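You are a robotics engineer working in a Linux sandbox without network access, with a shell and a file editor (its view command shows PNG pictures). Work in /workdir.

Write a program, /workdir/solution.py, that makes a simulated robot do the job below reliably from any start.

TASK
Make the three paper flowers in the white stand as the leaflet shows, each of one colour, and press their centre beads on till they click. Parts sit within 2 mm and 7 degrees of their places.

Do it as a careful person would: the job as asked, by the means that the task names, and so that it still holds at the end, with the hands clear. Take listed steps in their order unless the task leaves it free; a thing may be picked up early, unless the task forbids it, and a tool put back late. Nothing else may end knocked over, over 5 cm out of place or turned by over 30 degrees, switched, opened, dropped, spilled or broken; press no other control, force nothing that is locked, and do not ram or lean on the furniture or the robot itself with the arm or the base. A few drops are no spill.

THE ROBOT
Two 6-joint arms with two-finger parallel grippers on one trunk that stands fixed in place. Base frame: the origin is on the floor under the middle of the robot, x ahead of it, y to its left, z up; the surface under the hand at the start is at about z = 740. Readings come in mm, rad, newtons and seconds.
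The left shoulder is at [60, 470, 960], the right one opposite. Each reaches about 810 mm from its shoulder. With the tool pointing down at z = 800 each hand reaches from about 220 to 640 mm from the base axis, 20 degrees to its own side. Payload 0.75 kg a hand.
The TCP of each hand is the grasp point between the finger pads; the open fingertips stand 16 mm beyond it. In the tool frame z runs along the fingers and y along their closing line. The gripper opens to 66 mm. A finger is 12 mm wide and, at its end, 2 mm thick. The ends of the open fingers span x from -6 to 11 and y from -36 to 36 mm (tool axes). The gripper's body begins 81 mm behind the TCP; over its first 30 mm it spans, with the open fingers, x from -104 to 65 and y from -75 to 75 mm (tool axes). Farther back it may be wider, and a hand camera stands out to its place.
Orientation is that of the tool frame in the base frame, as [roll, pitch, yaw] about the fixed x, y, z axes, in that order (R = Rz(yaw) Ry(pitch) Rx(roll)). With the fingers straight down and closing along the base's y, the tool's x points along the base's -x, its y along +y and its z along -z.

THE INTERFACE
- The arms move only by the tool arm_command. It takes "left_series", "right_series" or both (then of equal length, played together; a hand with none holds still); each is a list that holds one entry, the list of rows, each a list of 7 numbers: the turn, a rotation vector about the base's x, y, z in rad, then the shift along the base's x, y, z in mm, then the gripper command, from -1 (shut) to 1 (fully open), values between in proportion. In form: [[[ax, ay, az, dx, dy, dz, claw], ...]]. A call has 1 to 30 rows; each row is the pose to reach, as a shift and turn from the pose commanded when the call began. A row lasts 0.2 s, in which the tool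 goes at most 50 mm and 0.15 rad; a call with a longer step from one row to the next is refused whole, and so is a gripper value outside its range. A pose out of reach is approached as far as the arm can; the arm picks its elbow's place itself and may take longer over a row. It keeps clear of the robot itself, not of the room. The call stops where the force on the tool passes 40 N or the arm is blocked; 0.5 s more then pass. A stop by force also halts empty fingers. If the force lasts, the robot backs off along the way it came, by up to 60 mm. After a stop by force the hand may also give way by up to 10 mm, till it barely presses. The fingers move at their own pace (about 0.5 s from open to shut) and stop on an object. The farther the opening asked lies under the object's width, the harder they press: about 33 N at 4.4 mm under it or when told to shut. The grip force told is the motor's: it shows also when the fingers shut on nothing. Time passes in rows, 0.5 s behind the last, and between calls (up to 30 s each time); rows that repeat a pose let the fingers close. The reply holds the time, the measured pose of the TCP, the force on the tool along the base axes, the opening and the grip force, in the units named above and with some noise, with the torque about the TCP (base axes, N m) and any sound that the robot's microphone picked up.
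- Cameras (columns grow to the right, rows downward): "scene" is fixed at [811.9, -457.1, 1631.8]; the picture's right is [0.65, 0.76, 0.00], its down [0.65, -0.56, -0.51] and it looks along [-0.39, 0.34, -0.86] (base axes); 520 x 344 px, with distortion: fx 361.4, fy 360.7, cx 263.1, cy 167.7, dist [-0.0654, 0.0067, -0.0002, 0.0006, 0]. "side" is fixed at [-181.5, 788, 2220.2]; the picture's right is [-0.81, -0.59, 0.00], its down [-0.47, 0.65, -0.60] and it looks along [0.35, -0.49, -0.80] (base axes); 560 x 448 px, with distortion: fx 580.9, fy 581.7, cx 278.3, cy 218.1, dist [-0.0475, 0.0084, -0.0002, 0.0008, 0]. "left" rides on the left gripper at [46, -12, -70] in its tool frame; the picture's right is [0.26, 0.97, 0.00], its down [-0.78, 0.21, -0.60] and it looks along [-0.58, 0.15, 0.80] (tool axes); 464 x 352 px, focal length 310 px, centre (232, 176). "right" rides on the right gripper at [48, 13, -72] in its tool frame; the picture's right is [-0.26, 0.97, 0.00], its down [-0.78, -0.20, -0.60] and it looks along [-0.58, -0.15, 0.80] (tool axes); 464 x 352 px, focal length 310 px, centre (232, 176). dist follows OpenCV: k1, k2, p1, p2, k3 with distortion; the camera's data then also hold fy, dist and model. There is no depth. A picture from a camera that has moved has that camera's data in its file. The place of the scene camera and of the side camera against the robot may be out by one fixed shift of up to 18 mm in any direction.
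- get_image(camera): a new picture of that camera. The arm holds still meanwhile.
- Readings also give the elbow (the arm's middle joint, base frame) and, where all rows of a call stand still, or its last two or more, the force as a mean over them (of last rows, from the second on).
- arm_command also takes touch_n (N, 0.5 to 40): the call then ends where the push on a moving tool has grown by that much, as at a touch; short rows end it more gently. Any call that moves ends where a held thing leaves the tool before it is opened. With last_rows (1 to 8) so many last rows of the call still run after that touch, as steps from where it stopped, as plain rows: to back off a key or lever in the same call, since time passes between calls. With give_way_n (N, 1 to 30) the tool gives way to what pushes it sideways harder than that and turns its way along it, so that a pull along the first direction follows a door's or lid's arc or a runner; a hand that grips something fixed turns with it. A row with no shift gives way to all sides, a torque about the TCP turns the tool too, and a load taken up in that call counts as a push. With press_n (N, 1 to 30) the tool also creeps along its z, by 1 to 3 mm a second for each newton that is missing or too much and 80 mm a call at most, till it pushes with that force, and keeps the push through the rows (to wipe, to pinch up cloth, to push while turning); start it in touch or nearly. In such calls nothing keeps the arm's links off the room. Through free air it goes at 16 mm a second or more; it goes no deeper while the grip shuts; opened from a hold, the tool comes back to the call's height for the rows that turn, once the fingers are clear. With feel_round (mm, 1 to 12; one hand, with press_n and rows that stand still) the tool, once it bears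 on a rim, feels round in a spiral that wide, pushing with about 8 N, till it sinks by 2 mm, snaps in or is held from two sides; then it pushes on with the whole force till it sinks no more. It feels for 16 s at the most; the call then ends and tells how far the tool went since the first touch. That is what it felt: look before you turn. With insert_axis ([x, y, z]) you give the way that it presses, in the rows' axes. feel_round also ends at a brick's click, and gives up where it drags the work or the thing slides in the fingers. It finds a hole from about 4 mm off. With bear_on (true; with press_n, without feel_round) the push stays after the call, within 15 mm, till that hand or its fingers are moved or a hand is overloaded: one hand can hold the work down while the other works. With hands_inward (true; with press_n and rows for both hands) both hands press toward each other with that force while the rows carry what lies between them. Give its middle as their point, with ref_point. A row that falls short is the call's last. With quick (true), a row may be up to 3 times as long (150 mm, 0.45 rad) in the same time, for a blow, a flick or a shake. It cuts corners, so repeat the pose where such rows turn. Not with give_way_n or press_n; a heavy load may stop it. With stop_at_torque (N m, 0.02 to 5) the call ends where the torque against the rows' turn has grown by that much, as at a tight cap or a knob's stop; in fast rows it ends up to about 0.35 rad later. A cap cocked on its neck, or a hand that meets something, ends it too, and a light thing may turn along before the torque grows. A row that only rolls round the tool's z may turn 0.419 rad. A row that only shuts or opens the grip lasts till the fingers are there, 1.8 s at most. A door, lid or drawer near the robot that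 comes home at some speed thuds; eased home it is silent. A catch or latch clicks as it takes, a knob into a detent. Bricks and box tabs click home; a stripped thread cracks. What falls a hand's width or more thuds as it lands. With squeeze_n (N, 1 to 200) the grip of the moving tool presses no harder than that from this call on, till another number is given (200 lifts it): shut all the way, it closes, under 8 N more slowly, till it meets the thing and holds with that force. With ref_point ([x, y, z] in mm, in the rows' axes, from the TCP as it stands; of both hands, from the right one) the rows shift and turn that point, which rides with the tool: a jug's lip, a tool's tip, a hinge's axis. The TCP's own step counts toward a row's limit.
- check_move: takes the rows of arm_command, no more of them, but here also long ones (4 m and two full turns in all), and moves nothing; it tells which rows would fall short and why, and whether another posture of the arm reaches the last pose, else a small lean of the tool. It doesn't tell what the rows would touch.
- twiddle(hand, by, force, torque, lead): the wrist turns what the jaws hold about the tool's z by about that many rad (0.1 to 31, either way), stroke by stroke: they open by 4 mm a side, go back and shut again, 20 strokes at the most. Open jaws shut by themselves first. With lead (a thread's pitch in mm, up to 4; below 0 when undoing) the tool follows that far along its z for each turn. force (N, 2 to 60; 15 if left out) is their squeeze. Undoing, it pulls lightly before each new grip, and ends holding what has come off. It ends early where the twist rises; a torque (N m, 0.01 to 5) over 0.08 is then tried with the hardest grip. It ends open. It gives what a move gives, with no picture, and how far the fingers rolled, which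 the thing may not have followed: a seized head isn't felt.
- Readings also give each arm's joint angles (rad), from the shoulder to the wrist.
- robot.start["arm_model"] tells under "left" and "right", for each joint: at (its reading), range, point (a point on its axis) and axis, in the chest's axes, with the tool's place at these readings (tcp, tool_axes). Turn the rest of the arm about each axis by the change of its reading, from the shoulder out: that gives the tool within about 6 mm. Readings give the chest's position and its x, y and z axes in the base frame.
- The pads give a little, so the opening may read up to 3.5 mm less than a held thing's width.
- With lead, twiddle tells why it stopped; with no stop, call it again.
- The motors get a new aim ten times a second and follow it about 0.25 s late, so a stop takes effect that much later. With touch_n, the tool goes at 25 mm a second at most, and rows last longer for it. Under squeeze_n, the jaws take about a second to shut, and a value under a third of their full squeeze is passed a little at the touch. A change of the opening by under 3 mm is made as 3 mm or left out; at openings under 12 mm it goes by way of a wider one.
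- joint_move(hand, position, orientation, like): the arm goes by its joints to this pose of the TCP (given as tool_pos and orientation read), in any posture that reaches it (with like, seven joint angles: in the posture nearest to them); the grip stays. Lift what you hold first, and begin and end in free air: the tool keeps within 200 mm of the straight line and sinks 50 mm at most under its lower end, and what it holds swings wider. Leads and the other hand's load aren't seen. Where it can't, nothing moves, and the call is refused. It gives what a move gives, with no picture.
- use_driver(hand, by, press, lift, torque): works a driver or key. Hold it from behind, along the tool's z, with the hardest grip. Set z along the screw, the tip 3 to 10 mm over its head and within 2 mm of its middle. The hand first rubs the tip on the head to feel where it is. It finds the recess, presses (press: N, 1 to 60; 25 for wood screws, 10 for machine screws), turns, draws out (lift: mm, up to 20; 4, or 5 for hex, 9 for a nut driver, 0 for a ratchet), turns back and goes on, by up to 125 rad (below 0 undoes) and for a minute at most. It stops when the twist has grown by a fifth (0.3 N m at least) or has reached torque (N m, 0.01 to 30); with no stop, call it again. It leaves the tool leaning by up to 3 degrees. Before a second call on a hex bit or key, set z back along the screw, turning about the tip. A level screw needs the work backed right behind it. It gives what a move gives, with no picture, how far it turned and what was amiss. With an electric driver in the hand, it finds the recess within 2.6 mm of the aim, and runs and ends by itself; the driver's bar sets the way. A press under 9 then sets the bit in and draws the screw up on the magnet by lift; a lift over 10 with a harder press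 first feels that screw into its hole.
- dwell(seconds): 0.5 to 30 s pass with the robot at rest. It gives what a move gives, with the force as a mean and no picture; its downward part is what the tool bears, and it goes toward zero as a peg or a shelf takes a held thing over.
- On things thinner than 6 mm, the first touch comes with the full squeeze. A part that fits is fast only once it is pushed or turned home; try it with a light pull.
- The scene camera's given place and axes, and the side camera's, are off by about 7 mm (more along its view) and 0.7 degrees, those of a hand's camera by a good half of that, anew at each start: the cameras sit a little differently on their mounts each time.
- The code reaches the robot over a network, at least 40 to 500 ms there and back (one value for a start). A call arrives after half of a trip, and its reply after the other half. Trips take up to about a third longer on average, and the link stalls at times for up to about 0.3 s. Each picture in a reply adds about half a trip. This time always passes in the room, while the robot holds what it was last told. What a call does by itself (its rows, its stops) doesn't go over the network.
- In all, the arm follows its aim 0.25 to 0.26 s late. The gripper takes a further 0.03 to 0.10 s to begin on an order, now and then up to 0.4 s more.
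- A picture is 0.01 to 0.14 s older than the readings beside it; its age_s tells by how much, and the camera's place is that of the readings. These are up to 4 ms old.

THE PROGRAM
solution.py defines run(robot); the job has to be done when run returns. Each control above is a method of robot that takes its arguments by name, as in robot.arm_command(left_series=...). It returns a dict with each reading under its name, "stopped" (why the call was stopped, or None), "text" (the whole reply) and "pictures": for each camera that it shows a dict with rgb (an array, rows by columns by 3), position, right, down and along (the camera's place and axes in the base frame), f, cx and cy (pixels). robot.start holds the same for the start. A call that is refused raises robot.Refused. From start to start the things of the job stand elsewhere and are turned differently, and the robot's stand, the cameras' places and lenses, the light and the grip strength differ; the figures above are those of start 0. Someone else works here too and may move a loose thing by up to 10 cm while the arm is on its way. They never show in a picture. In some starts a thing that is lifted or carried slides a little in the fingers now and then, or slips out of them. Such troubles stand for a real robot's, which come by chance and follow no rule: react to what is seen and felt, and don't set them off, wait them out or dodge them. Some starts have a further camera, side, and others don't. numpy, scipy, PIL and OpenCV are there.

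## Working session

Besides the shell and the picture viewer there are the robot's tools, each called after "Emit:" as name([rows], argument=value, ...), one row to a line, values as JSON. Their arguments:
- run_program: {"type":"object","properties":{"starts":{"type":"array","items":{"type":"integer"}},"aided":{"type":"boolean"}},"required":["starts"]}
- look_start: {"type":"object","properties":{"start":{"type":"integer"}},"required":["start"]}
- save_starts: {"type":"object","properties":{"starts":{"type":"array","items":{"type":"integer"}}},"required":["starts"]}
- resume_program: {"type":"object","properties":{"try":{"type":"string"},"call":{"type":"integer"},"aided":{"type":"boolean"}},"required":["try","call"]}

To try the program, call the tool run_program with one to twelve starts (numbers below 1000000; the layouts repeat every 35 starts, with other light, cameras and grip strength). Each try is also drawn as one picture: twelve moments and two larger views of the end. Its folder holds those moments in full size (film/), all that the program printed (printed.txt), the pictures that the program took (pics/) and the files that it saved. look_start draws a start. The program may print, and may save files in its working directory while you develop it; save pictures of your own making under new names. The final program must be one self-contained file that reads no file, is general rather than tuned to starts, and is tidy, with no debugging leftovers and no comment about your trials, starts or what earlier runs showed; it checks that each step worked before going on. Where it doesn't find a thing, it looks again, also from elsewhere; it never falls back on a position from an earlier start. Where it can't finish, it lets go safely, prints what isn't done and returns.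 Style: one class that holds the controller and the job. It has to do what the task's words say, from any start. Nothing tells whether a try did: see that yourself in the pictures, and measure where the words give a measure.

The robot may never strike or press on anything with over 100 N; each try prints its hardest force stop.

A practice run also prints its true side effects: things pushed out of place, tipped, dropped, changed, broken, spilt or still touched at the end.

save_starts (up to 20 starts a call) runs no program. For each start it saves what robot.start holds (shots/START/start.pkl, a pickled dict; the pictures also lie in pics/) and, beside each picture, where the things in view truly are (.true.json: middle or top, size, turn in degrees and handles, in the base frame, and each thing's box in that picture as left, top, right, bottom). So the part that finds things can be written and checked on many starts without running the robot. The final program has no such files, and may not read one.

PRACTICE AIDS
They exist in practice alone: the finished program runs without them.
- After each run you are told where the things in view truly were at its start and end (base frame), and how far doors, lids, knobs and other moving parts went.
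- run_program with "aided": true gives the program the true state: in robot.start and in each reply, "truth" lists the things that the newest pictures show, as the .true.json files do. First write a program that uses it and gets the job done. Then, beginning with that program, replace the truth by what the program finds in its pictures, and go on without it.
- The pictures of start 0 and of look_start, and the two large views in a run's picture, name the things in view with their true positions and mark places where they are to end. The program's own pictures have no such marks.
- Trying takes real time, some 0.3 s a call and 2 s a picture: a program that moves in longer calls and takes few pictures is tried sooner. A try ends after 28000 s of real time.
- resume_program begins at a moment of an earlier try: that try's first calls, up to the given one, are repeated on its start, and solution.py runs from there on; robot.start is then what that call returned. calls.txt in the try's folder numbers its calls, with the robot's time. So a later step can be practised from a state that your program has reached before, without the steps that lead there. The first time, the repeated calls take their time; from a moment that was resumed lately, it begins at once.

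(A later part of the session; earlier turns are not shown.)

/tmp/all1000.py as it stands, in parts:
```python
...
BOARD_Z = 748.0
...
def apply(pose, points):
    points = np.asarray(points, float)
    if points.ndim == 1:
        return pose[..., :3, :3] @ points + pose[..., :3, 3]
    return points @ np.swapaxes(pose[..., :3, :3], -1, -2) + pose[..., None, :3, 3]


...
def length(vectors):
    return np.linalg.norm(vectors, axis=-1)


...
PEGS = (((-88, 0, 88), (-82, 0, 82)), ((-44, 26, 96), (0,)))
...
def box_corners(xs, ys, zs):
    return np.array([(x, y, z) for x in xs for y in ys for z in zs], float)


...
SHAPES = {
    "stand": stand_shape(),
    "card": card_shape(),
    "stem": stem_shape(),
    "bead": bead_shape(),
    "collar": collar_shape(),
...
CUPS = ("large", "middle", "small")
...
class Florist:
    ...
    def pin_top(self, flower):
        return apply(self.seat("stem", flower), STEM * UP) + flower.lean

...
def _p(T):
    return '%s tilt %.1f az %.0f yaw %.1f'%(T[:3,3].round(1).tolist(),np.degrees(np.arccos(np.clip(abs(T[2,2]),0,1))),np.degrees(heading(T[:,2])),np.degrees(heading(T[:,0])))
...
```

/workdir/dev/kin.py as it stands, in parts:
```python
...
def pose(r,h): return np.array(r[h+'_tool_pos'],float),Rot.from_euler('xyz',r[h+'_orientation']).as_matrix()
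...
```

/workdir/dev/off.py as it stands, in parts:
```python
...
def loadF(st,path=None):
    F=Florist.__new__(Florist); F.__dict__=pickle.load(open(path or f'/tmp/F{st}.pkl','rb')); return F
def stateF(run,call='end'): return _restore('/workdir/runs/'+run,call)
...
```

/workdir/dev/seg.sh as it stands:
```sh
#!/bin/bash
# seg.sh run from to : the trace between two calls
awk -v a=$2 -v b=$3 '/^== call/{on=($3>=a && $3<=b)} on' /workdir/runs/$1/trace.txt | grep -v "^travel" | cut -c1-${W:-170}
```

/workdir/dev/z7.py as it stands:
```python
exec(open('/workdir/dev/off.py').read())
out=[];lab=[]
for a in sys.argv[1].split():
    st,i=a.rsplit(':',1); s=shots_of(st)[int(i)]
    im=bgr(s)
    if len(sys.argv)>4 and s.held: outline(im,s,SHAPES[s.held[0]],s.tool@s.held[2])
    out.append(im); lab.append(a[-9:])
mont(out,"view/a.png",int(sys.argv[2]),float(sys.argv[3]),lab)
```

```bash
cd /workdir && for s in 40 41 42 43 45 46 49 50; do grep -B1 "Trouble: the .* isn't where it was" runs/031_start$s/trace.txt | grep "^check" | head -7 | sed "s/^check/$s/;s/ az -*[0-9]* yaw -*[0-9.]*//g" ; done; grep -n "^GRID\|^CELL\|^OVERVIEW" -A1 src/*.py | head -20
```

```text
40 large [733.5, 281.4, 740.0] tilt 0.0 -> [735.3, 284.0, 740.0] tilt 0.0 1.007
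41 collar [330.1, -59.4, 740.0] tilt 0.0 -> [326.5, -62.5, 740.0] tilt 0.0 1.006
42 middle [385.5, 349.3, 748.0] tilt 0.0 -> [379.2, 350.2, 755.0] tilt 11.6 0.04
42 small [619.6, 192.4, 748.0] tilt 0.0 -> [620.9, 189.1, 748.0] tilt 0.0 1.015
42 collar [407.6, -53.1, 819.9] tilt 39.7 -> [397.7, -46.5, 819.9] tilt 39.7 0.992
42 collar [291.4, 52.6, 756.5] tilt 31.3 -> [292.6, 58.6, 756.5] tilt 31.3 1.005
42 collar [352.1, -74.4, 804.1] tilt 56.5 -> [349.4, -69.6, 800.4] tilt 84.2 0.98
43 middle [584.4, 245.4, 748.0] tilt 0.0 -> [581.6, 245.5, 748.0] tilt 0.0 1.021
43 middle [592.9, 205.4, 789.8] tilt 66.3 -> [582.9, 206.6, 803.4] tilt 15.0 0.08
43 middle [582.9, 206.6, 803.4] tilt 15.0 -> [583.1, 209.6, 798.6] tilt 21.8 0.022
43 middle [594.3, 171.6, 751.2] tilt 18.6 -> [595.6, 179.3, 748.2] tilt 32.4 1.015
43 middle [575.9, 210.6, 767.0] tilt 22.4 -> [577.8, 207.7, 774.2] tilt 17.5 0.063
43 middle [577.8, 207.7, 774.2] tilt 17.5 -> [580.4, 204.0, 776.1] tilt 11.7 0.006
43 middle [510.4, 136.3, 748.0] tilt 0.0 -> [506.9, 140.3, 748.0] tilt 0.0 1.013
46 middle [326.9, 413.2, 748.0] tilt 0.0 -> [332.1, 412.4, 748.0] tilt 0.0 1.015
46 middle [525.7, 300.4, 748.0] tilt 0.0 -> [532.8, 295.7, 748.0] tilt 0.0 1.014
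46 middle [409.5, 239.1, 748.0] tilt 0.0 -> [414.2, 240.7, 748.0] tilt 0.0 1.014
46 small [560.3, 390.9, 748.0] tilt 0.0 -> [563.7, 393.0, 748.0] tilt 0.0 1.017
46 small [506.7, 318.0, 745.7] tilt 41.8 -> [497.4, 318.2, 748.0] tilt 0.0 0.101
46 small [436.9, 383.4, 748.0] tilt 0.0 -> [432.7, 383.2, 748.0] tilt 0.0 1.016
46 small [346.6, 299.3, 747.2] tilt 10.4 -> [345.1, 301.4, 747.2] tilt 10.4 1.016
49 large [441.2, 370.2, 748.0] tilt 0.0 -> [438.7, 374.4, 748.0] tilt 0.0 1.008
50 middle [423.5, 354.8, 748.0] tilt 0.0 -> [421.1, 352.2, 748.0] tilt 0.0 1.013
src/c2_find.py:6:CELL = 2.0
src/c2_find.py:7:GRID = np.stack(np.meshgrid(np.arange(200, 841, CELL), np.arange(-560, 561, CELL), indexing="ij"), -1)
src/c2_find.py-8-
--
src/d_head.py:8:OVERVIEW = {
src/d_head.py-9-    "left": ((480, 385, 1105, 15, 35), (405, 200, 1020, 20, 40), (490, 260, 980, 30, 50), (335, -80, 975, 35, 50),
```

```bash
cd /workdir && for s in 41 42 46 49 50; do awk -v s=$s '/^check/{last=$0} /Trouble: the .* isn.t where it was/{w=last; f=1} /^plan/{if(f){f=0; split(w,a," "); print s,a[2],a[3],a[4],a[5],"->",found}} /^loose/{if($0~/0\.0[0-9]* \[/){found=$0; sub(/.*[a-z] 0\./,"0.",found)}}' runs/031_start$s/trace.txt | head -9 | cut -c1-110; done
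```

```text
41 collar [330.1, -59.4, 740.0] -> 0.079 [336.6, -7.6, 739.9] tilt 2.8 az -68 yaw 1.4
42 middle [385.5, 349.3, 748.0] -> 0.045 [526.8, -357.1, 755.4] tilt 88.9 az 155 yaw -177.6
42 small [619.6, 192.4, 748.0] -> 0.046 [572.8, 219.3, 749.7] tilt 2.0 az -86 yaw -9.3
42 collar [407.6, -53.1, 819.9] -> 0.066 [291.4, 52.6, 756.5] tilt 31.3 az 82 yaw 107.0
42 collar [291.4, 52.6, 756.5] -> 0.066 [291.4, 52.6, 756.5] tilt 31.3 az 82 yaw 107.0
46 middle [326.9, 413.2, 748.0] -> 0.032 [266.2, 282.5, 748.8] tilt 2.7 az -22 yaw 8.6
46 middle [525.7, 300.4, 748.0] -> 0.014 [485.4, 217.9, 747.1] tilt 2.1 az 31 yaw 15.7
46 middle [409.5, 239.1, 748.0] -> 0.019 [387.4, 149.2, 743.0] tilt 29.3 az -113 yaw 169.6
46 small [560.3, 390.9, 748.0] -> 0.045 [506.7, 318.0, 745.7] tilt 41.8 az -171 yaw 38.8
46 small [506.7, 318.0, 745.7] -> 0.045 [506.7, 318.0, 745.7] tilt 41.8 az -171 yaw 38.8
46 small [436.9, 383.4, 748.0] -> 0.018 [376.1, 277.4, 748.4] tilt 2.7 az 6 yaw 40.3
46 small [346.6, 299.3, 747.2] -> 0.036 [309.9, 176.4, 747.7] tilt 5.0 az 36 yaw 33.1
46 bead [491.7, -422.4, 752.4] -> 0.01 [377.4, -201.4, 757.9] tilt 89.1 az -36 yaw -90.6
46 bead [489.8, -421.2, 791.4] -> 0.01 [377.4, -201.4, 757.9] tilt 89.1 az -36 yaw -90.6
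49 large [441.2, 370.2, 748.0] -> 0.039 [302.4, -73.0, 757.5] tilt 85.2 az -98 yaw -86.1
50 middle [423.5, 354.8, 748.0] -> 0.9 az -8 yaw -159.8
```

View /workdir/runs/031_start46/film.png

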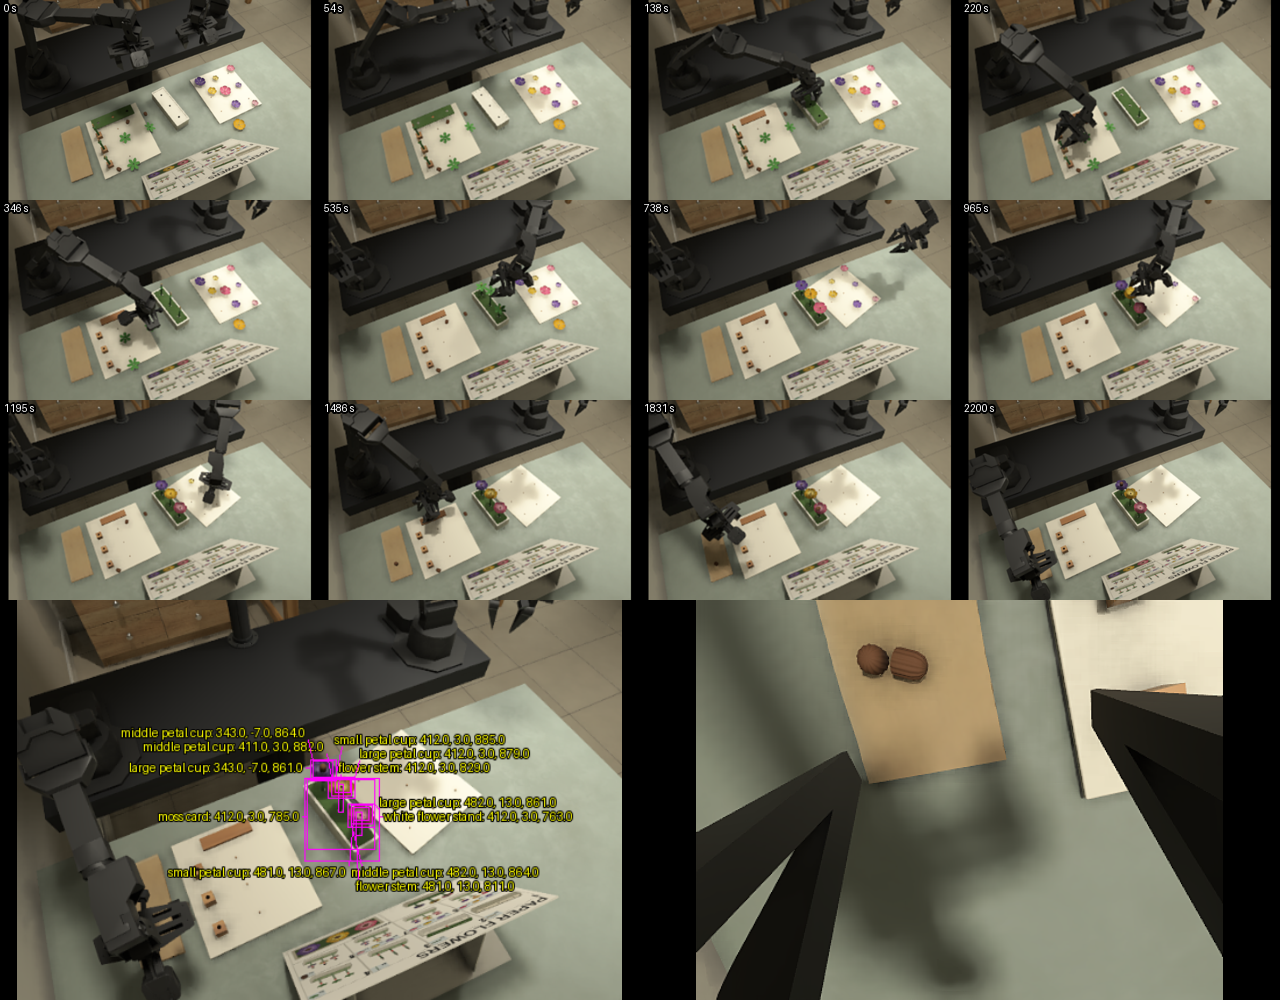

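```bash
cd /workdir && W=140 dev/seg.sh 031_start46 290 393 | grep "^==\|^shut\|^check\|^plan\|\[[0-9]*\] " | head -20; echo; W=150 dev/seg.sh 031_start43 278 320 | grep -v "lowered\|^rim"
```

```text
== call 298 t 557 collar yellow
== call 299 t 557 large pink
plan large left cost 0.8 take 0.2 grasp 0 direct
check large [436.4, 300.4, 748.0] tilt 0.0 az 0 yaw 29.9 -> [436.3, 301.3, 748.0] tilt 0.0 az 0 yaw 30.1 0.038
shut large left 55.2 miss [0.9 0.3 0.9] [439.6, 307.1, 767.7] tilt 30.0 az -120 yaw -119.9
== call 308 t 576 large pink
== call 327 t 597 large pink
== call 328 t 597 large purple
plan large left cost 0.7 take 0.1 grasp 0 direct
check large [332.9, 214.7, 748.0] tilt 0.0 az 0 yaw -17.2 -> [332.5, 215.2, 748.0] tilt 0.0 az 0 yaw -16.9 0.016
shut large left 55.4 miss [-0.3 -0.6  0.3] [338.9, 216.7, 767.7] tilt 30.0 az -167 yaw -166.9
== call 335 t 610 large purple
== call 361 t 656 large purple
== call 362 t 656 large yellow
plan large left cost 0.9 take 0.3 grasp 0 direct
check large [619.5, 253.4, 740.0] tilt 0.0 az 0 yaw 44.3 -> [619.3, 254.1, 740.0] tilt 0.0 az 0 yaw 43.9 0.057
shut large left 55.1 miss [-0.4 -0.4  0.5] [612.8, 252.5, 759.7] tilt 30.0 az 14 yaw 13.9
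== call 371 t 674 large yellow
== call 392 t 709 large yellow
== call 393 t 709 middle pink

== call 278 t 510 collar yellow
   pic 75 call 279 right close_views
pin score 1.0
lean yellow [0.7 0.1 0. ]
petals collar green spin -0.6 plain 0.76 True
== call 279 t 510 large pink
plan large left cost 0.8 take 0.1 grasp 0 direct
   pic 76 call 282 left pick
check large [391.9, 167.6, 748.0] tilt 0.0 az 0 yaw 16.9 -> [392.4, 167.8, 748.0] tilt 0.0 az 0 yaw 17.0 0.039
shut large left 55.2 miss [ 0.7  0.4 -0. ] [396.9, 172.7, 767.7] tilt 30.0 az -133 yaw -133.0
   pic 77 call 288 left pick
load large moved [-0.1 -0.7  0. ] turn [ 0.  -0.   0.1] miss 0.046 shown 0.92 55.2
== call 288 t 528 large pink
   pic 78 call 290 left peek
load large moved [ 0.6 -5.4  1.5] turn [-29.   -4.5   0.8] miss 0.028 shown 0.91 55.0
pin score 0.02
   pic 79 call 292 left peek
load large moved [-0. -0.  0.] turn [ 0.  -0.  -0.1] miss 0.026 shown 0.91 54.8
pin score 0.54
   pic 80 call 294 left peek
load large moved [ 0.  -0.2 -0. ] turn [ 0.  -0.1 -0.2] miss 0.012 shown 0.91 54.8
pin score 0.01
Trouble: the stand isn't where it was.
== call 296 t 540 large pink
   pic 81 call 299 right views_of
   pic 82 call 302 right views_of
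   pic 83 call 304 right views_of
   pic 84 call 306 right views_of
stand [494.0, -42.0, 787.0] tilt 0.0 az 0 yaw 69.6 False
== call 306 t 561 large pink
Trouble: the large cup sits badly in the fingers.
== call 306 t 561 large pink
put down [500.0, 472.0, 740.0] tilt 0.0 az 0 yaw 30.0 [503.5, 472.0, 763.5] tilt 0.5 az -179 yaw 179.4 5.9
== call 313 t 596 large pink
plan large left cost 0.8 take 0.1 grasp 0 direct
   pic 85 call 315 left pick
check large [500.0, 472.0, 740.0] tilt 0.0 az 0 yaw 30.0 -> [500.0, 472.2, 740.0] tilt 0.0 az 0 yaw 30.3 0.039
shut large left 54.8 miss [ 0.1  0.4 -0.7] [503.3, 478.0, 759.7] tilt 30.0 az -120 yaw -119.7
   pic 86 call 320 left pick
load large moved [0.6 0.  3. ] turn [-0.3 -2.7 -0.8] miss 0.020 shown 0.91 54.8
== call 320 t 607 large pink
   pic 87 call 323 left peek
load large moved [ 2.8 -1.4 -1.8] turn [-3.5 -5.1 -2.5] miss 0.014 shown 0.92 54.8
pin score 0.26
   pic 88 call 325 left peek
load large moved [-0.  0.  0.] turn [-0.   0.   0.1] miss 0.010 shown 0.92 54.8
pin score 0.42
   pic 89 call 327 left peek
load large moved [ 0.  0. -0.] turn [ 0.  -0.  -0.1] miss 0.016 shown 0.92 54.8
pin score 0.25
Trouble: the stand isn't where it was.
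```

```bash
cd /workdir && python3 dev/z7.py "031_start43:78 031_start43:79 031_start43:80 031_start43:81 031_start43:83 031_start43:87 031_start43:88 031_start43:89" 4 0.8 o; sed -n '/^def find_pin(/,/^def find_pin_under/p' src/c2_find.py; sed -n '/^def find_dressed_stand/,/^def /p' src/c2_find.py; grep "^stand" runs/031_start43/trace.txt | head -5; python3 - <<'E'
exec(open('/workdir/dev/off.py').read())
F=stateF('031_start43',279); print(_p(F.stand.pose),[F.pin_top(f) for f in F.flowers])
E
```

```text
def find_pin(shot, guess, reach):
    """The middle of a pin's top within reach of a guess, at the guess's height, or None."""
    far = ring(1, 0, count=32) @ unit((guess - shot.pose[:3, 3]) * [1, 1, 0])

    def wooden_end(places):
        tops = [logs_at(shot, places + ring(radius, 0, count=12)) for radius in (0.8, 1.7)]
        glare = np.clip(tops[0].min(-1) / 0.1 + 0.5, 0, 1)
        inside = np.maximum(woodenness(tops[0]), glare).mean(1) * woodenness(tops[1]).mean(1)
        rim = places + ring(3.6, -1, count=32)
        around = logs_at(shot, rim)
        beyond = np.maximum(woodenness(around) * np.clip((around[..., 0] - around[..., 1]) / 0.07, 0, 1), ~in_clear(shot, rim))
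        return np.sqrt(inside) - 0.7 * beyond[:, far > 0.75].mean(1) - 0.5 * beyond[:, far > -0.3].mean(1)

    def edge(places):
        inner, outer = (logs_at(shot, places + ring(radius, -0.8, count=32)) for radius in (2.1, 2.9))
        return np.tanh(length(outer - inner) / 0.35) @ np.clip(1.5 + 3 * far, 0.1, 1)

    place, score = search(wooden_end, guess, (reach, reach, 0), 0.4)
    print('pin score', score.round(2))  # DEBUG
    return search(edge, place, (0.75, 0.75, 0), 0.25)[0] if score > 0.55 else None


def find_pin_under(shot, pose, hub, guess):
def find_dressed_stand(shots, allowed):
    """The stand by the card in it, of which the flowers may hide much."""
    def covered(shot):
        return np.any([colour_mask(shot, colour) for colour in COLOURS], 0)

    bare = [Record(**{**vars(shot), "clear": shot.clear & ~grow(covered(shot), 2), "masks": {}}) for shot in shots]
    return find_card(bare, STAND_Z, allowed, 0.28)


def peaks(values, least, apart, most):
stand [494.0, -42.0, 787.0] tilt 0.0 az 0 yaw 69.6 False
stand [501.7, -22.0, 787.0] tilt 0.0 az 0 yaw 69.5 True
stand [494.0, -44.0, 787.0] tilt 0.0 az 0 yaw 69.6 False
stand [501.8, -22.6, 787.0] tilt 0.0 az 0 yaw 69.5 True
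stand [501.3, -22.6, 787.0] tilt 0.0 az 0 yaw 69.5 True
[501.3, -23.4, 787.0] tilt 0.0 az 0 yaw 69.6 [array([526.46,  42.64, 874.  ]), array([477.02, -88.7 , 874.  ]), array([501.99, -23.25, 892.  ])]
```

View /workdir/view/a.png

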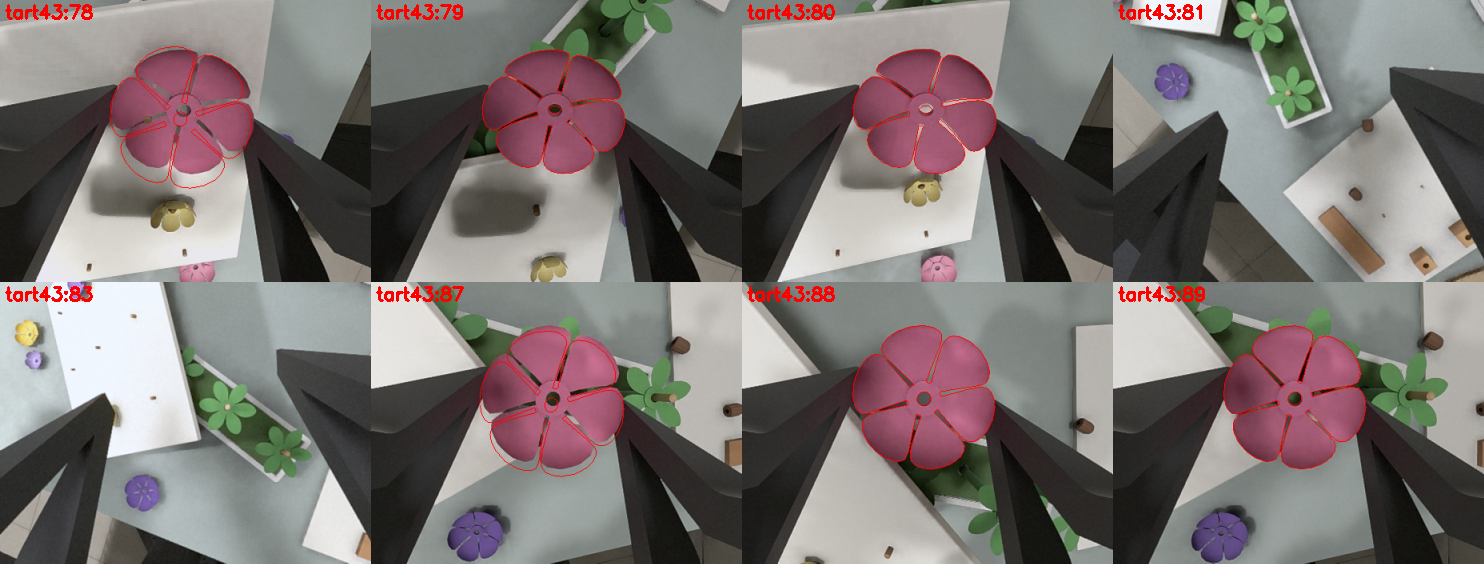

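```bash
cd /workdir && ls runs/031_start43/film | head -30 | tr '\n' ' '; python3 dev/z7.py "031_start43:74 031_start43:75 031_start43:76 031_start43:77" 4 0.8; cat dev/lg.py; python3 dev/lg.py 031_start43 left 281 291 | cut -c1-200
```

```text
00_0s.png 01_56s.png 02_130s.png 03_214s.png 04_335s.png 05_524s.png 06_729s.png 07_1024s.png 08_1263s.png 09_1583s.png 10_1895s.png 11_2234s.png """lg.py run side from to: the calls"""
exec(open('/workdir/dev/off.py').read())
run,side,a,b=sys.argv[1],sys.argv[2],int(sys.argv[3]),int(sys.argv[4])
L=pickle.load(open(f'/workdir/runs/{run}/log.pkl','rb'))[1]
for i in range(a-1,b):
    n,k,r=L[i]
    if n=='get_image': print(i+1,'pic'); continue
    rows=k.get(side+'_series',[[None]])[0]
    print(i+1,n[:3],len(rows),None if rows[-1] is None else (np.round(rows[-1][3:6],1),round((rows[-1][6]+1)*33,1)),k.get('squeeze_n'),'pos',r[side+'_tool_pos'],'open',r[side+'_grip_width'],'gf',r[side+'_grasp_force'],'F',r[side+'_ft_force'])
281 arm 17 (array([  96. , -288.9, -282.1]), 66.0) None pos [380.2, 180.2, 797.9] open 66.0 gf 0.1 F [-1.0, 0.2, 2.1]
282 pic
283 arm 4 (array([ -0. ,   0.8, -30.5]), 66.0) None pos [379.8, 180.7, 767.9] open 66.0 gf 0.0 F [-0.8, 0.4, 2.2]
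284 arm 2 (array([ 7.2, -0.4,  3.2]), 66.0) None pos [382.3, 179.8, 768.8] open 66.0 gf 0.1 F [-5.8, 2.3, 1.4]
285 arm 4 (array([ -1.5,  -2.7, -13.8]), 66.0) None pos [382.3, 180.3, 755.4] open 66.0 gf 0.1 F [-4.5, 2.4, 2.2]
286 arm 2 (array([0., 0., 0.]), 0.0) 5 pos [382.8, 180.0, 754.7] open 55.2 gf 7.1 F [-3.8, 3.2, 2.9]
287 arm 7 (array([ 6.1,  1.6, 44. ]), 0.0) None pos [383.7, 184.4, 783.6] open 55.2 gf 6.7 F [1.1, 0.2, -6.4]
288 pic
289 arm 12 (array([  74.1, -112.7,  108.8]), 0.0) None pos [467.3, 68.4, 904.5] open 55.0 gf 5.5 F [0.7, -0.8, -0.9]
290 pic
291 arm 5 (array([ 27.1, -63.2,   1.4]), 0.0) None pos [493.3, 6.1, 903.3] open 54.8 gf 5.2 F [-5.0, 5.3, 0.0]
```

View /workdir/view/a.png

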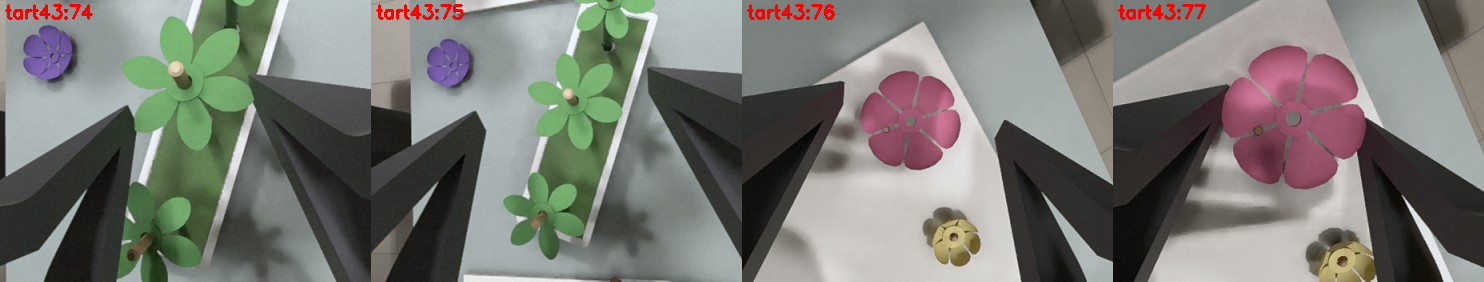

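View /workdir/runs/031_start43/film.png

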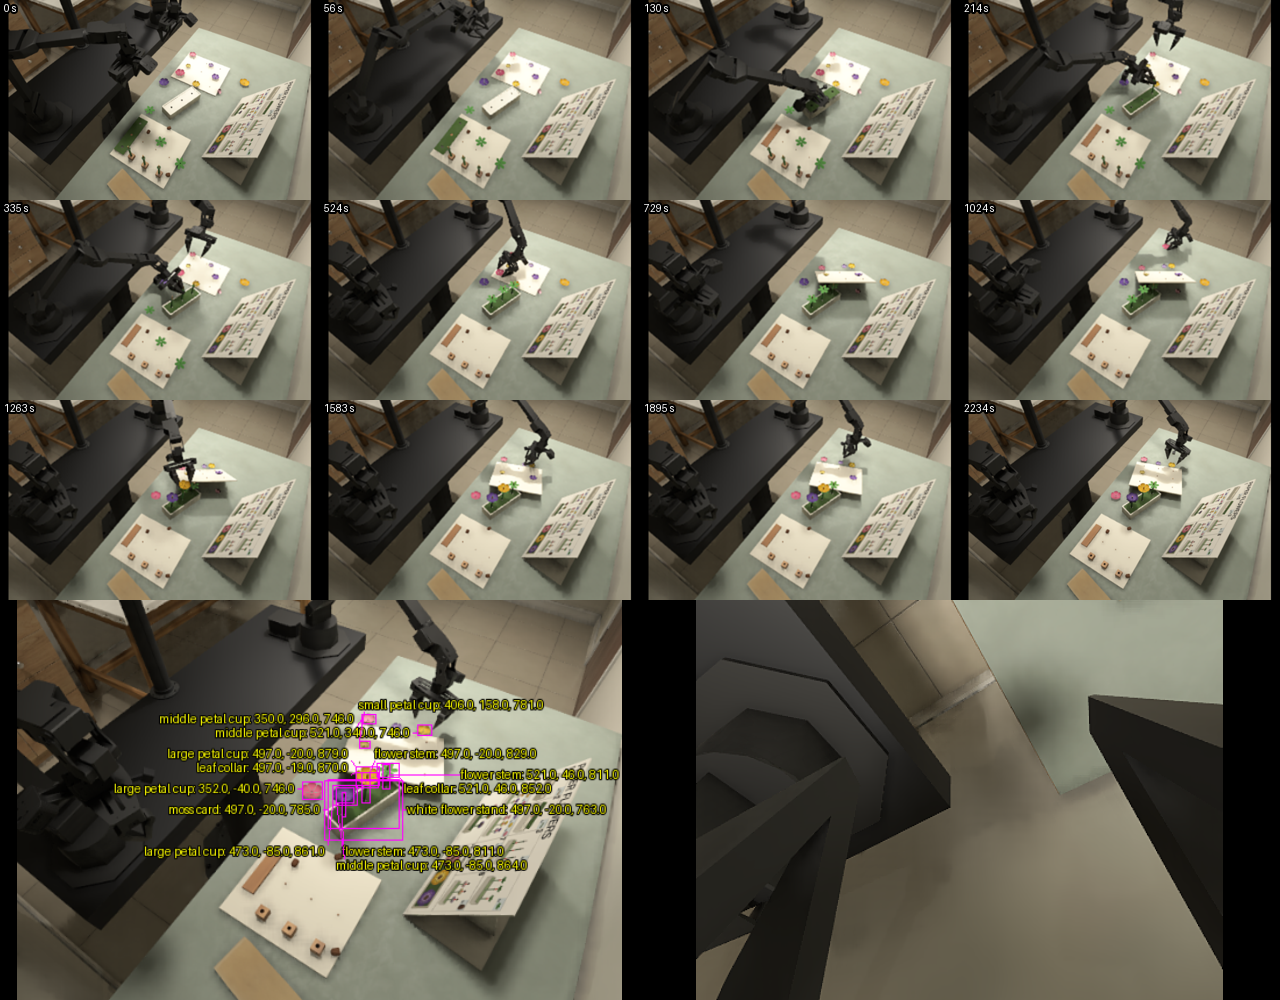

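```bash
cd /workdir && W=150 dev/seg.sh 031_start48 446 462 | grep -v "   pic"; python3 dev/lg.py 031_start48 left 449 455 | cut -c1-170; W=150 dev/seg.sh 031_start45 475 495 | grep -v "   pic"; cat > /tmp/u6.py <<'E'
exec(open('/workdir/dev/off.py').read())
for st in [s for s in range(35) if s not in (1,20,21)]:
    F=loadF(st,f'/workdir/states/S{st}.pkl'); pegs=np.concatenate([apply(b,box_corners(*r,[BOARD_Z])) for b,r in zip(F.boards,PEGS)])
    out=[]
    for p in F.parts:
        if p.kind in ('collar',*CUPS) and p.pose is not None:
            d=length((pegs-apply(p.pose,SHAPES[p.kind].centre))[:,:2]).min()
            if 5<d<SHAPES[p.kind].radius+1: out.append('%s %s %.0f t%.0f'%(p.kind,p.colour[:2],d,np.degrees(np.arccos(min(p.pose[2,2],1)))))
    if out: print(st,out,end='; ')
E
python3 /tmp/u6.py
```

```text
== call 446 t 807 middle yellow
plan middle left cost 18.7 take 11.3 grasp 72 relay
check middle [579.4, 10.7, 740.0] tilt 0.0 az 0 yaw 26.4 -> [577.8, 10.2, 740.0] tilt 0.0 az 0 yaw 25.6 0.022
Trouble: the fingers don't get round the middle cup.
== call 455 t 845 middle yellow
loose yellow [576.   6.] 745.0 middle 0.009 [577.6, 9.7, 741.1] tilt 2.7 az 68 yaw 25.4
== call 457 t 847 middle yellow
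Trouble: no grasp is found for a yellow middle cup.
== call 458 t 868 middle yellow
loose yellow [578.   6.] 745.0 middle 0.009 [577.5, 9.9, 741.5] tilt 2.5 az 55 yaw 25.4
== call 460 t 869 middle yellow
Trouble: no grasp is found for a yellow middle cup.
== call 461 t 893 middle yellow
loose yellow [576.   6.] 745.0 middle 0.008 [577.4, 9.7, 741.3] tilt 3.0 az 58 yaw 25.3
449 pic
450 arm 4 (array([  1.3,   1.9, -31.3]), 50.3) None pos [589.4, 4.0, 807.2] open 51.2 gf 0.1 F [-2.1, 3.2, 16.5]
451 arm 4 (array([-6.2, -0.1, -7.4]), 50.3) None pos [588.8, 3.3, 807.4] open 51.2 gf 0.1 F [6.0, -2.7, 18.2]
452 arm 10 (array([  3. ,   0.7, -11.9]), 50.3) None pos [590.9, 0.4, 807.2] open 51.2 gf 0.1 F [-6.8, 8.1, 23.0]
453 arm 10 (array([ 0.9,  1.9, -1.9]), 50.3) None pos [590.9, 0.5, 807.3] open 51.2 gf 0.0 F [-5.3, 5.8, 24.8]
454 arm 10 (array([-3.8, -2.4,  1.7]), 50.3) None pos [590.7, 1.4, 807.7] open 51.2 gf 0.1 F [1.4, 0.5, 22.2]
455 arm 8 (array([15.6, -8. , 99.7]), 50.3) None pos [586.6, 3.6, 829.6] open 51.2 gf 0.0 F [0.8, -0.6, -3.2]
== call 475 t 868 middle purple
  [476] heard: thud
  [476] stopped in row 21 (left hand): the held thing left the tool; the commanded pose is now the measured one
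Trouble: the left arm stopped (stopped in row 21 (left hand): the held thing left the tool; the commanded pose is now the measured one).
A middle cup has left the hand.
== call 478 t 877 middle purple
loose purple [558. 168.] 745.0 middle 0.034 [560.5, 166.0, 733.2] tilt 0.5 az -15 yaw 41.2
patches [(0.9, [558.0, 168.0, 755.0]), (0.29, [528.0, 158.0, 797.0]), (0.13, [484.0, 146.0, 869.0])]
loose purple [562. 166.] 745.0 middle 0.039 [560.7, 165.3, 755.7] tilt 1.2 az -158 yaw 42.0
== call 492 t 912 middle purple
Trouble: no grasp is found for a purple middle cup.
== call 493 t 935 middle purple
loose purple [562. 168.] 745.0 middle 0.041 [560.5, 165.4, 754.6] tilt 1.6 az -108 yaw 101.9
== call 495 t 937 middle purple
Trouble: no grasp is found for a purple middle cup.
0 ['large pi 25 t0']; 2 ['middle ye 19 t0']; 3 ['collar gr 21 t0']; 4 ['large pu 21 t0']; 6 ['large pi 26 t0', 'small pu 14 t0']; 8 ['large pi 15 t0']; 10 ['collar gr 23 t0', 'large pu 21 t0']; 11 ['collar gr 20 t0', 'large pu 15 t0']; 14 ['large pi 20 t0']; 16 ['large pu 27 t0']; 23 ['large pu 26 t0']; 30 ['small pu 15 t0']; 31 ['middle pi 18 t0']; 33 ['middle ye 17 t0']; 34 ['collar gr 19 t0']; 
```

```bash
cd /workdir && grep -h "^card seat\|^nudge" runs/031_start51/trace.txt | cut -c1-170; for s in 40 41 42 44 45 46 47 48 49 50; do echo -n "$s: "; grep -c "^nudge" runs/031_start$s/trace.txt | tr '\n' ' '; grep "^card seat" runs/031_start$s/trace.txt | tail -n 1 | cut -c10-100; done; for s in 42 45 46 48 49; do echo "-- $s"; awk '/^== call/{c=$3} /^petals/{printf "[%s %s %s %s %s] ", c,$2,substr($3,1,2),$5,$7} /^take hold [lmsc]/{printf "TWIST "} /^bloom/{printf "[%s bloom %s %s] ",c,substr($2,1,2),$(NF-2)} /^Trouble: the .* (missed the pin|has turned|isn.t on the pin)/{printf "MISS "}' runs/031_start$s/trace.txt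 | cut -c1-900; echo; done
```

```text
card seat [[1.4, 0.5, 0.0], [1.4, -0.9, 0.0]] 0.003 rim z 790.0
nudge left [-1.4 -1.5 -0. ] 0.4 [-0.2 -0.1  0.1] [ 0.8 -0.5 -0.7]
nudge left [-1.4 -1.5 -0. ] 0.7 [-5.2 -5.3  0. ] [ 0.8 -0.5 -0.7]
card seat [[-0.4, 0.7, 0.0], [-0.4, -0.8, 0.0]] 0.006 rim z 789.5
40: 0  [[-0.3, -0.2, 0.0], [-0.3, -0.7, 0.0]] 0.003 rim z 787.8
41: 0  [[0.3, -0.2, -0.0], [0.3, -0.3, -0.0]] 0.012 rim z 789.1
42: 1  [[0.5, 0.3, -0.0], [0.5, 0.6, -0.0]] 0.009 rim z 790.0
44: 0  [[-0.3, 0.1, -0.0], [-0.3, 0.0, -0.0]] 0.009 rim z 789.5
45: 0  [[-0.1, 0.3, -0.0], [-0.1, -0.2, -0.0]] 0.015 rim z 790.3
46: 1  [[-0.4, 0.3, -0.0], [-0.4, -0.1, -0.0]] 0.012 rim z 791.5
47: 2  [[-0.3, -0.2, 0.0], [-0.3, 0.2, 0.0]] 0.114 rim z 759.1
48: 1  [[0.3, -0.3, -0.0], [0.3, -0.6, -0.0]] 0.017 rim z 789.9
49: 0  [[0.1, -0.3, -0.0], [0.1, -0.0, -0.0]] 0.008 rim z 789.4
50: 2  [[-0.3, -0.1, -0.0], [-0.3, -0.8, -0.0]] 0.03 rim z 791.4
-- 42
[200 collar gr 0.5 0.75] [233 collar gr -0.3 0.68] [270 collar gr -0.5 0.78] [303 large pi 0.3 0.88] [335 large pu -0.3 0.79] [371 large ye 0.6 0.85] [409 middle pi 0.2 0.77] [445 middle pu 0.0 0.81] MISS [501 middle ye -0.6 0.57] MISS [564 small pi 0.3 0.77] [601 small pu -1.8 0.71] [636 small ye 0.2 0.79] MISS [689 bloom pi 0.3] [715 bloom pi -22.9] [735 bloom pi -24.8] [759 bloom pi -0.0] [839 bloom pu 0.1] [863 bloom pu -0.0] [986 bloom ye -2.9] [986 bloom ye -13.1] [986 bloom ye 14.7] [1001 small ye -3.9 0.21] [1013 middle ye 10.4 0.12] [1026 large ye -26.1 0.15] [1038 collar gr 16.5 0.16] 

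-- 45
[223 collar gr 0.8 0.66] [260 collar gr 0.1 0.78] MISS MISS [336 collar gr -0.1 0.76] [370 large pi 0.0 0.88] [401 large pu -0.7 0.82] [435 large ye 0.5 0.83] [466 middle pi 0.7 0.83] 

-- 46
[209 collar gr 0.2 0.76] [241 collar gr -0.2 0.83] [298 collar gr -0.2 0.64] [327 large pi -0.5 0.87] [361 large pu -0.4 0.87] [392 large ye 0.2 0.83] [446 middle pi -0.4 0.82] [487 middle pu 0.0 0.79] [540 middle ye -0.2 0.83] [604 small pi -0.3 0.64] [656 small pu 0.6 0.69] [709 small ye -0.0 0.72] [843 bloom pi -0.5] [867 bloom pi -13.2] [867 bloom pi -13.2] [867 bloom pi -13.2] [880 small pi 22.8 0.47] TWIST [896 small pi 11.7 0.50] TWIST [911 small pi 23.5 0.51] TWIST [924 small pi 7.9 0.43] TWIST [942 small pi 6.3 0.47] TWIST [954 small pi -3.8 0.55] MISS MISS [1090 bloom pu -0.2] [1112 bloom pu -0.6] 

-- 48
[203 collar gr -0.5 0.83] [236 collar gr -0.2 0.80] [269 collar gr 0.1 0.76] [300 large pi 0.1 0.88] [333 large pu -0.5 0.85] [366 large ye 0.2 0.84] [400 middle pi 0.1 0.85] [445 middle pu 0.2 0.87] MISS [526 middle pi -5.8 0.87] TWIST [541 middle pi -0.2 0.83] [575 small pi -0.1 0.79] [625 small pu 0.2 0.73] MISS [677 bloom pi -7.4] [704 bloom pi 1.4] [764 bloom pu -0.4] [774 bloom pu 1.9] [786 bloom pu 2.8] [810 bloom pu 9.1] [822 bloom pu 3.1] [823 bloom pi 1.4] [827 bloom pu 3.2] 

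-- 49
[236 collar gr -0.4 0.83] [276 collar gr 0.4 0.76] [312 collar gr 0.0 0.78] [356 large pi -0.0 0.86] [393 large pu -0.1 0.84] [427 large ye 0.2 0.86] [457 middle pi 0.0 0.88] [492 middle pu 0.2 0.86] [526 middle ye 0.0 0.87] [555 small pi -1.0 0.65] [583 small pu 0.5 0.82] [640 small ye 0.2 0.83] [682 bloom pi -0.2] [703 bloom pi -0.7] [746 bloom pu -0.9] [754 bloom pu -1.7] [782 bloom pu -3.8] MISS MISS [900 bloom ye -0.4] [922 bloom ye -0.1] [923 bloom pi -0.9] [925 bloom pu -3.8] [927 bloom ye -0.4] 
```

```bash
cd /workdir && W=140 dev/seg.sh 031_start42 456 501 | grep -v "^   pic\|score" | cut -c1-130; W=150 dev/seg.sh 031_start42 864 888 | grep -v "   pic"; grep -A1 "^== call" runs/031_start42/trace.txt | grep -A1 "call \(456\|868\|882\) " | grep pic;  grep "pic .* call 4[678][0-9] " runs/031_start42/trace.txt | tr '\n' ' '
```

```text
== call 456 t 766 middle yellow
load middle moved [0.1 0.  0. ] turn [-0.  0.  0.] miss 0.044 shown 0.91 42.2
sight [5.8 0.4 0. ]
  lowered 7 [-0.1  0.1  0.3]
  lowered 4 [ 0.3 -0.3  0.3]
through 186 0.65 [-1.1  0.3  0. ]
  lowered 2 [-0.7 -0.8  0.5]
  lowered 0 [-0.3 -1.2  0.7]
  lowered -2 [-0.7 -0.9  1.5]
  lowered -4.5 [-0.3 -1.   1.6]
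load hidden
  lowered -6.4 [1.  0.2 0.3]
  lowered -8.2 [0.9 0.5 1.7]
Trouble: the middle cup isn't on the pin.
== call 478 t 796 middle yellow
load middle moved [0.9 7.2 4.5] turn [35.9 -3.6 -0.9] miss 0.062 shown 0.89 41.9
sight [-1.3 -1.5  0. ]
load middle moved [-0.   0.2 -0. ] turn [ 0.  -0.   0.1] miss 0.024 shown 0.89 41.9
sight [-1.2  0.1  0. ]
  lowered 7 [0.5 0.1 1.1]
  lowered 4 [ 0.4 -0.   0.8]
through 41 -1.0 [0.  0.1 0. ]
  lowered 2 [-0.2  0.3  0.2]
  lowered 0 [ 0.1  0.  -0.6]
  lowered -2 [ 0.4 -0.1 -0.5]
  lowered -4.5 [ 0.4 -0.5  0.2]
load hidden
  lowered -6.4 [-0.3 -0.1 -0.9]
  lowered -8.2 [-0.8  0.3 -0.4]
== call 501 t 828 middle yellow
lean yellow None
lean yellow None
lean yellow [-1.6 -5.   0. ]
petals middle yellow spin -0.6 plain 0.57 False
== call 864 t 1402 bead yellow
loose brown [ 516. -356.] 745.0 bead 0.064 [524.0, -360.7, 756.9] tilt 85.9 az 158 yaw 120.2
== call 868 t 1408 bead yellow
plan bead right cost 15.7 take 6.8 grasp 8 relay
check bead [524.0, -360.7, 755.5] tilt 90.0 az 158 yaw 158.2 -> [524.2, -360.6, 755.5] tilt 90.0 az 158 yaw 158.2 0.001
Trouble: the fingers don't get round the bead.
== call 877 t 1445 bead yellow
loose brown [ 526. -354.] 745.0 bead 0.006 [532.6, -355.7, 756.7] tilt 84.3 az 156 yaw 129.4
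== call 882 t 1456 bead yellow
plan bead right cost 10.7 take 1.8 grasp 20 relay
check bead [532.6, -355.7, 755.5] tilt 90.0 az 156 yaw 155.9 -> [532.7, -356.0, 755.5] tilt 90.0 az 156 yaw 155.9 0.013
  [888] stops so far: 1, the hardest at 42 N
  [888] stopped in row 5 (right hand): the force on the tool passed its limit at 42 N (the readings are from after the stop); the commanded pose is no
Trouble: the right arm stopped (stopped in row 5 (right hand): the force on the tool passed its limit at 42 N (the readings are from after the stop); 
  [889] stops so far: 1, the hardest at 42 N
   pic 111 call 465 left over_pin    pic 112 call 473 left went_in    pic 113 call 476 left pin_shows    pic 114 call 480 left peek    pic 115 call 482 left peek    pic 116 call 489 left over_pin 
```

```bash
cd /workdir; ls; ls src dev runs | head -120; wc -l src/*
```

```text
__pycache__
dev
pics
runs
shots
solution.py
src
src_old1
src_old2
src_old3
src_old4
src_old5
src_old6
src_old7
src_old8
start0
states
view
dev:
base.py
base2.py
cal1.pkl
cal1.py
cal2.py
cal3.py
drops.py
e1.py
e10.py
e11.py
e12.py
e13.py
e14.py
e15.py
e2.py
e3.py
e4.py
e5.py
e6.py
e7.py
e8.py
e9.py
ed.py
fake.py
fakes.sh
full.py
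gl.py
hue.py
kin.py
lay.py
lg.py
mk.sh
mkstate.py
mont.py
near.py
off.py
p1.py
p2.py
p3.py
p4.py
p5.py
p6.py
plot.py
q1.py
q2.py
q3.py
q4.py
q5.py
q6.py
q7.py
q8.py
r1.py
r2.py
r3.py
r4.py
r5.py
r6.py
r7.py
r8.py
r9.py
rec.py
rect.py
s1.py
s2.py
s3.py
s4.py
s5.py
s6.py
s7.py
s8.py
seg.sh
shape.py
show.py
slips.py
sum.py
survey.py
t1.py
t10.py
t11.py
t12.py
t13.py
t14.py
t15.py
t16.py
t17.py
t18.py
t19.py
t2.py
t20.py
t21.py
t22.py
t23.py
t24.py
t25.py
t26.py
t27.py
t3.py
t30.py
t31.py
t32.py
t33.py
t4.py
t5.py
t6.py
t7.py
t8.py
t9.py
tr.py
up.py
views.py
vis0.py
y1.py
y2.py
y3.py
y4.py
y5.py
y6.py
y7.py
z1.py
   206 src/a_geometry.py
   299 src/b_shapes.py
   222 src/c1_vision.py
   550 src/c2_find.py
    49 src/d_head.py
   148 src/e_calib.py
   229 src/f_move.py
   245 src/g_stock.py
   175 src/h_plan.py
   403 src/i_skills.py
   323 src/j_job.py
     4 src/z_run.py
  2853 total
```

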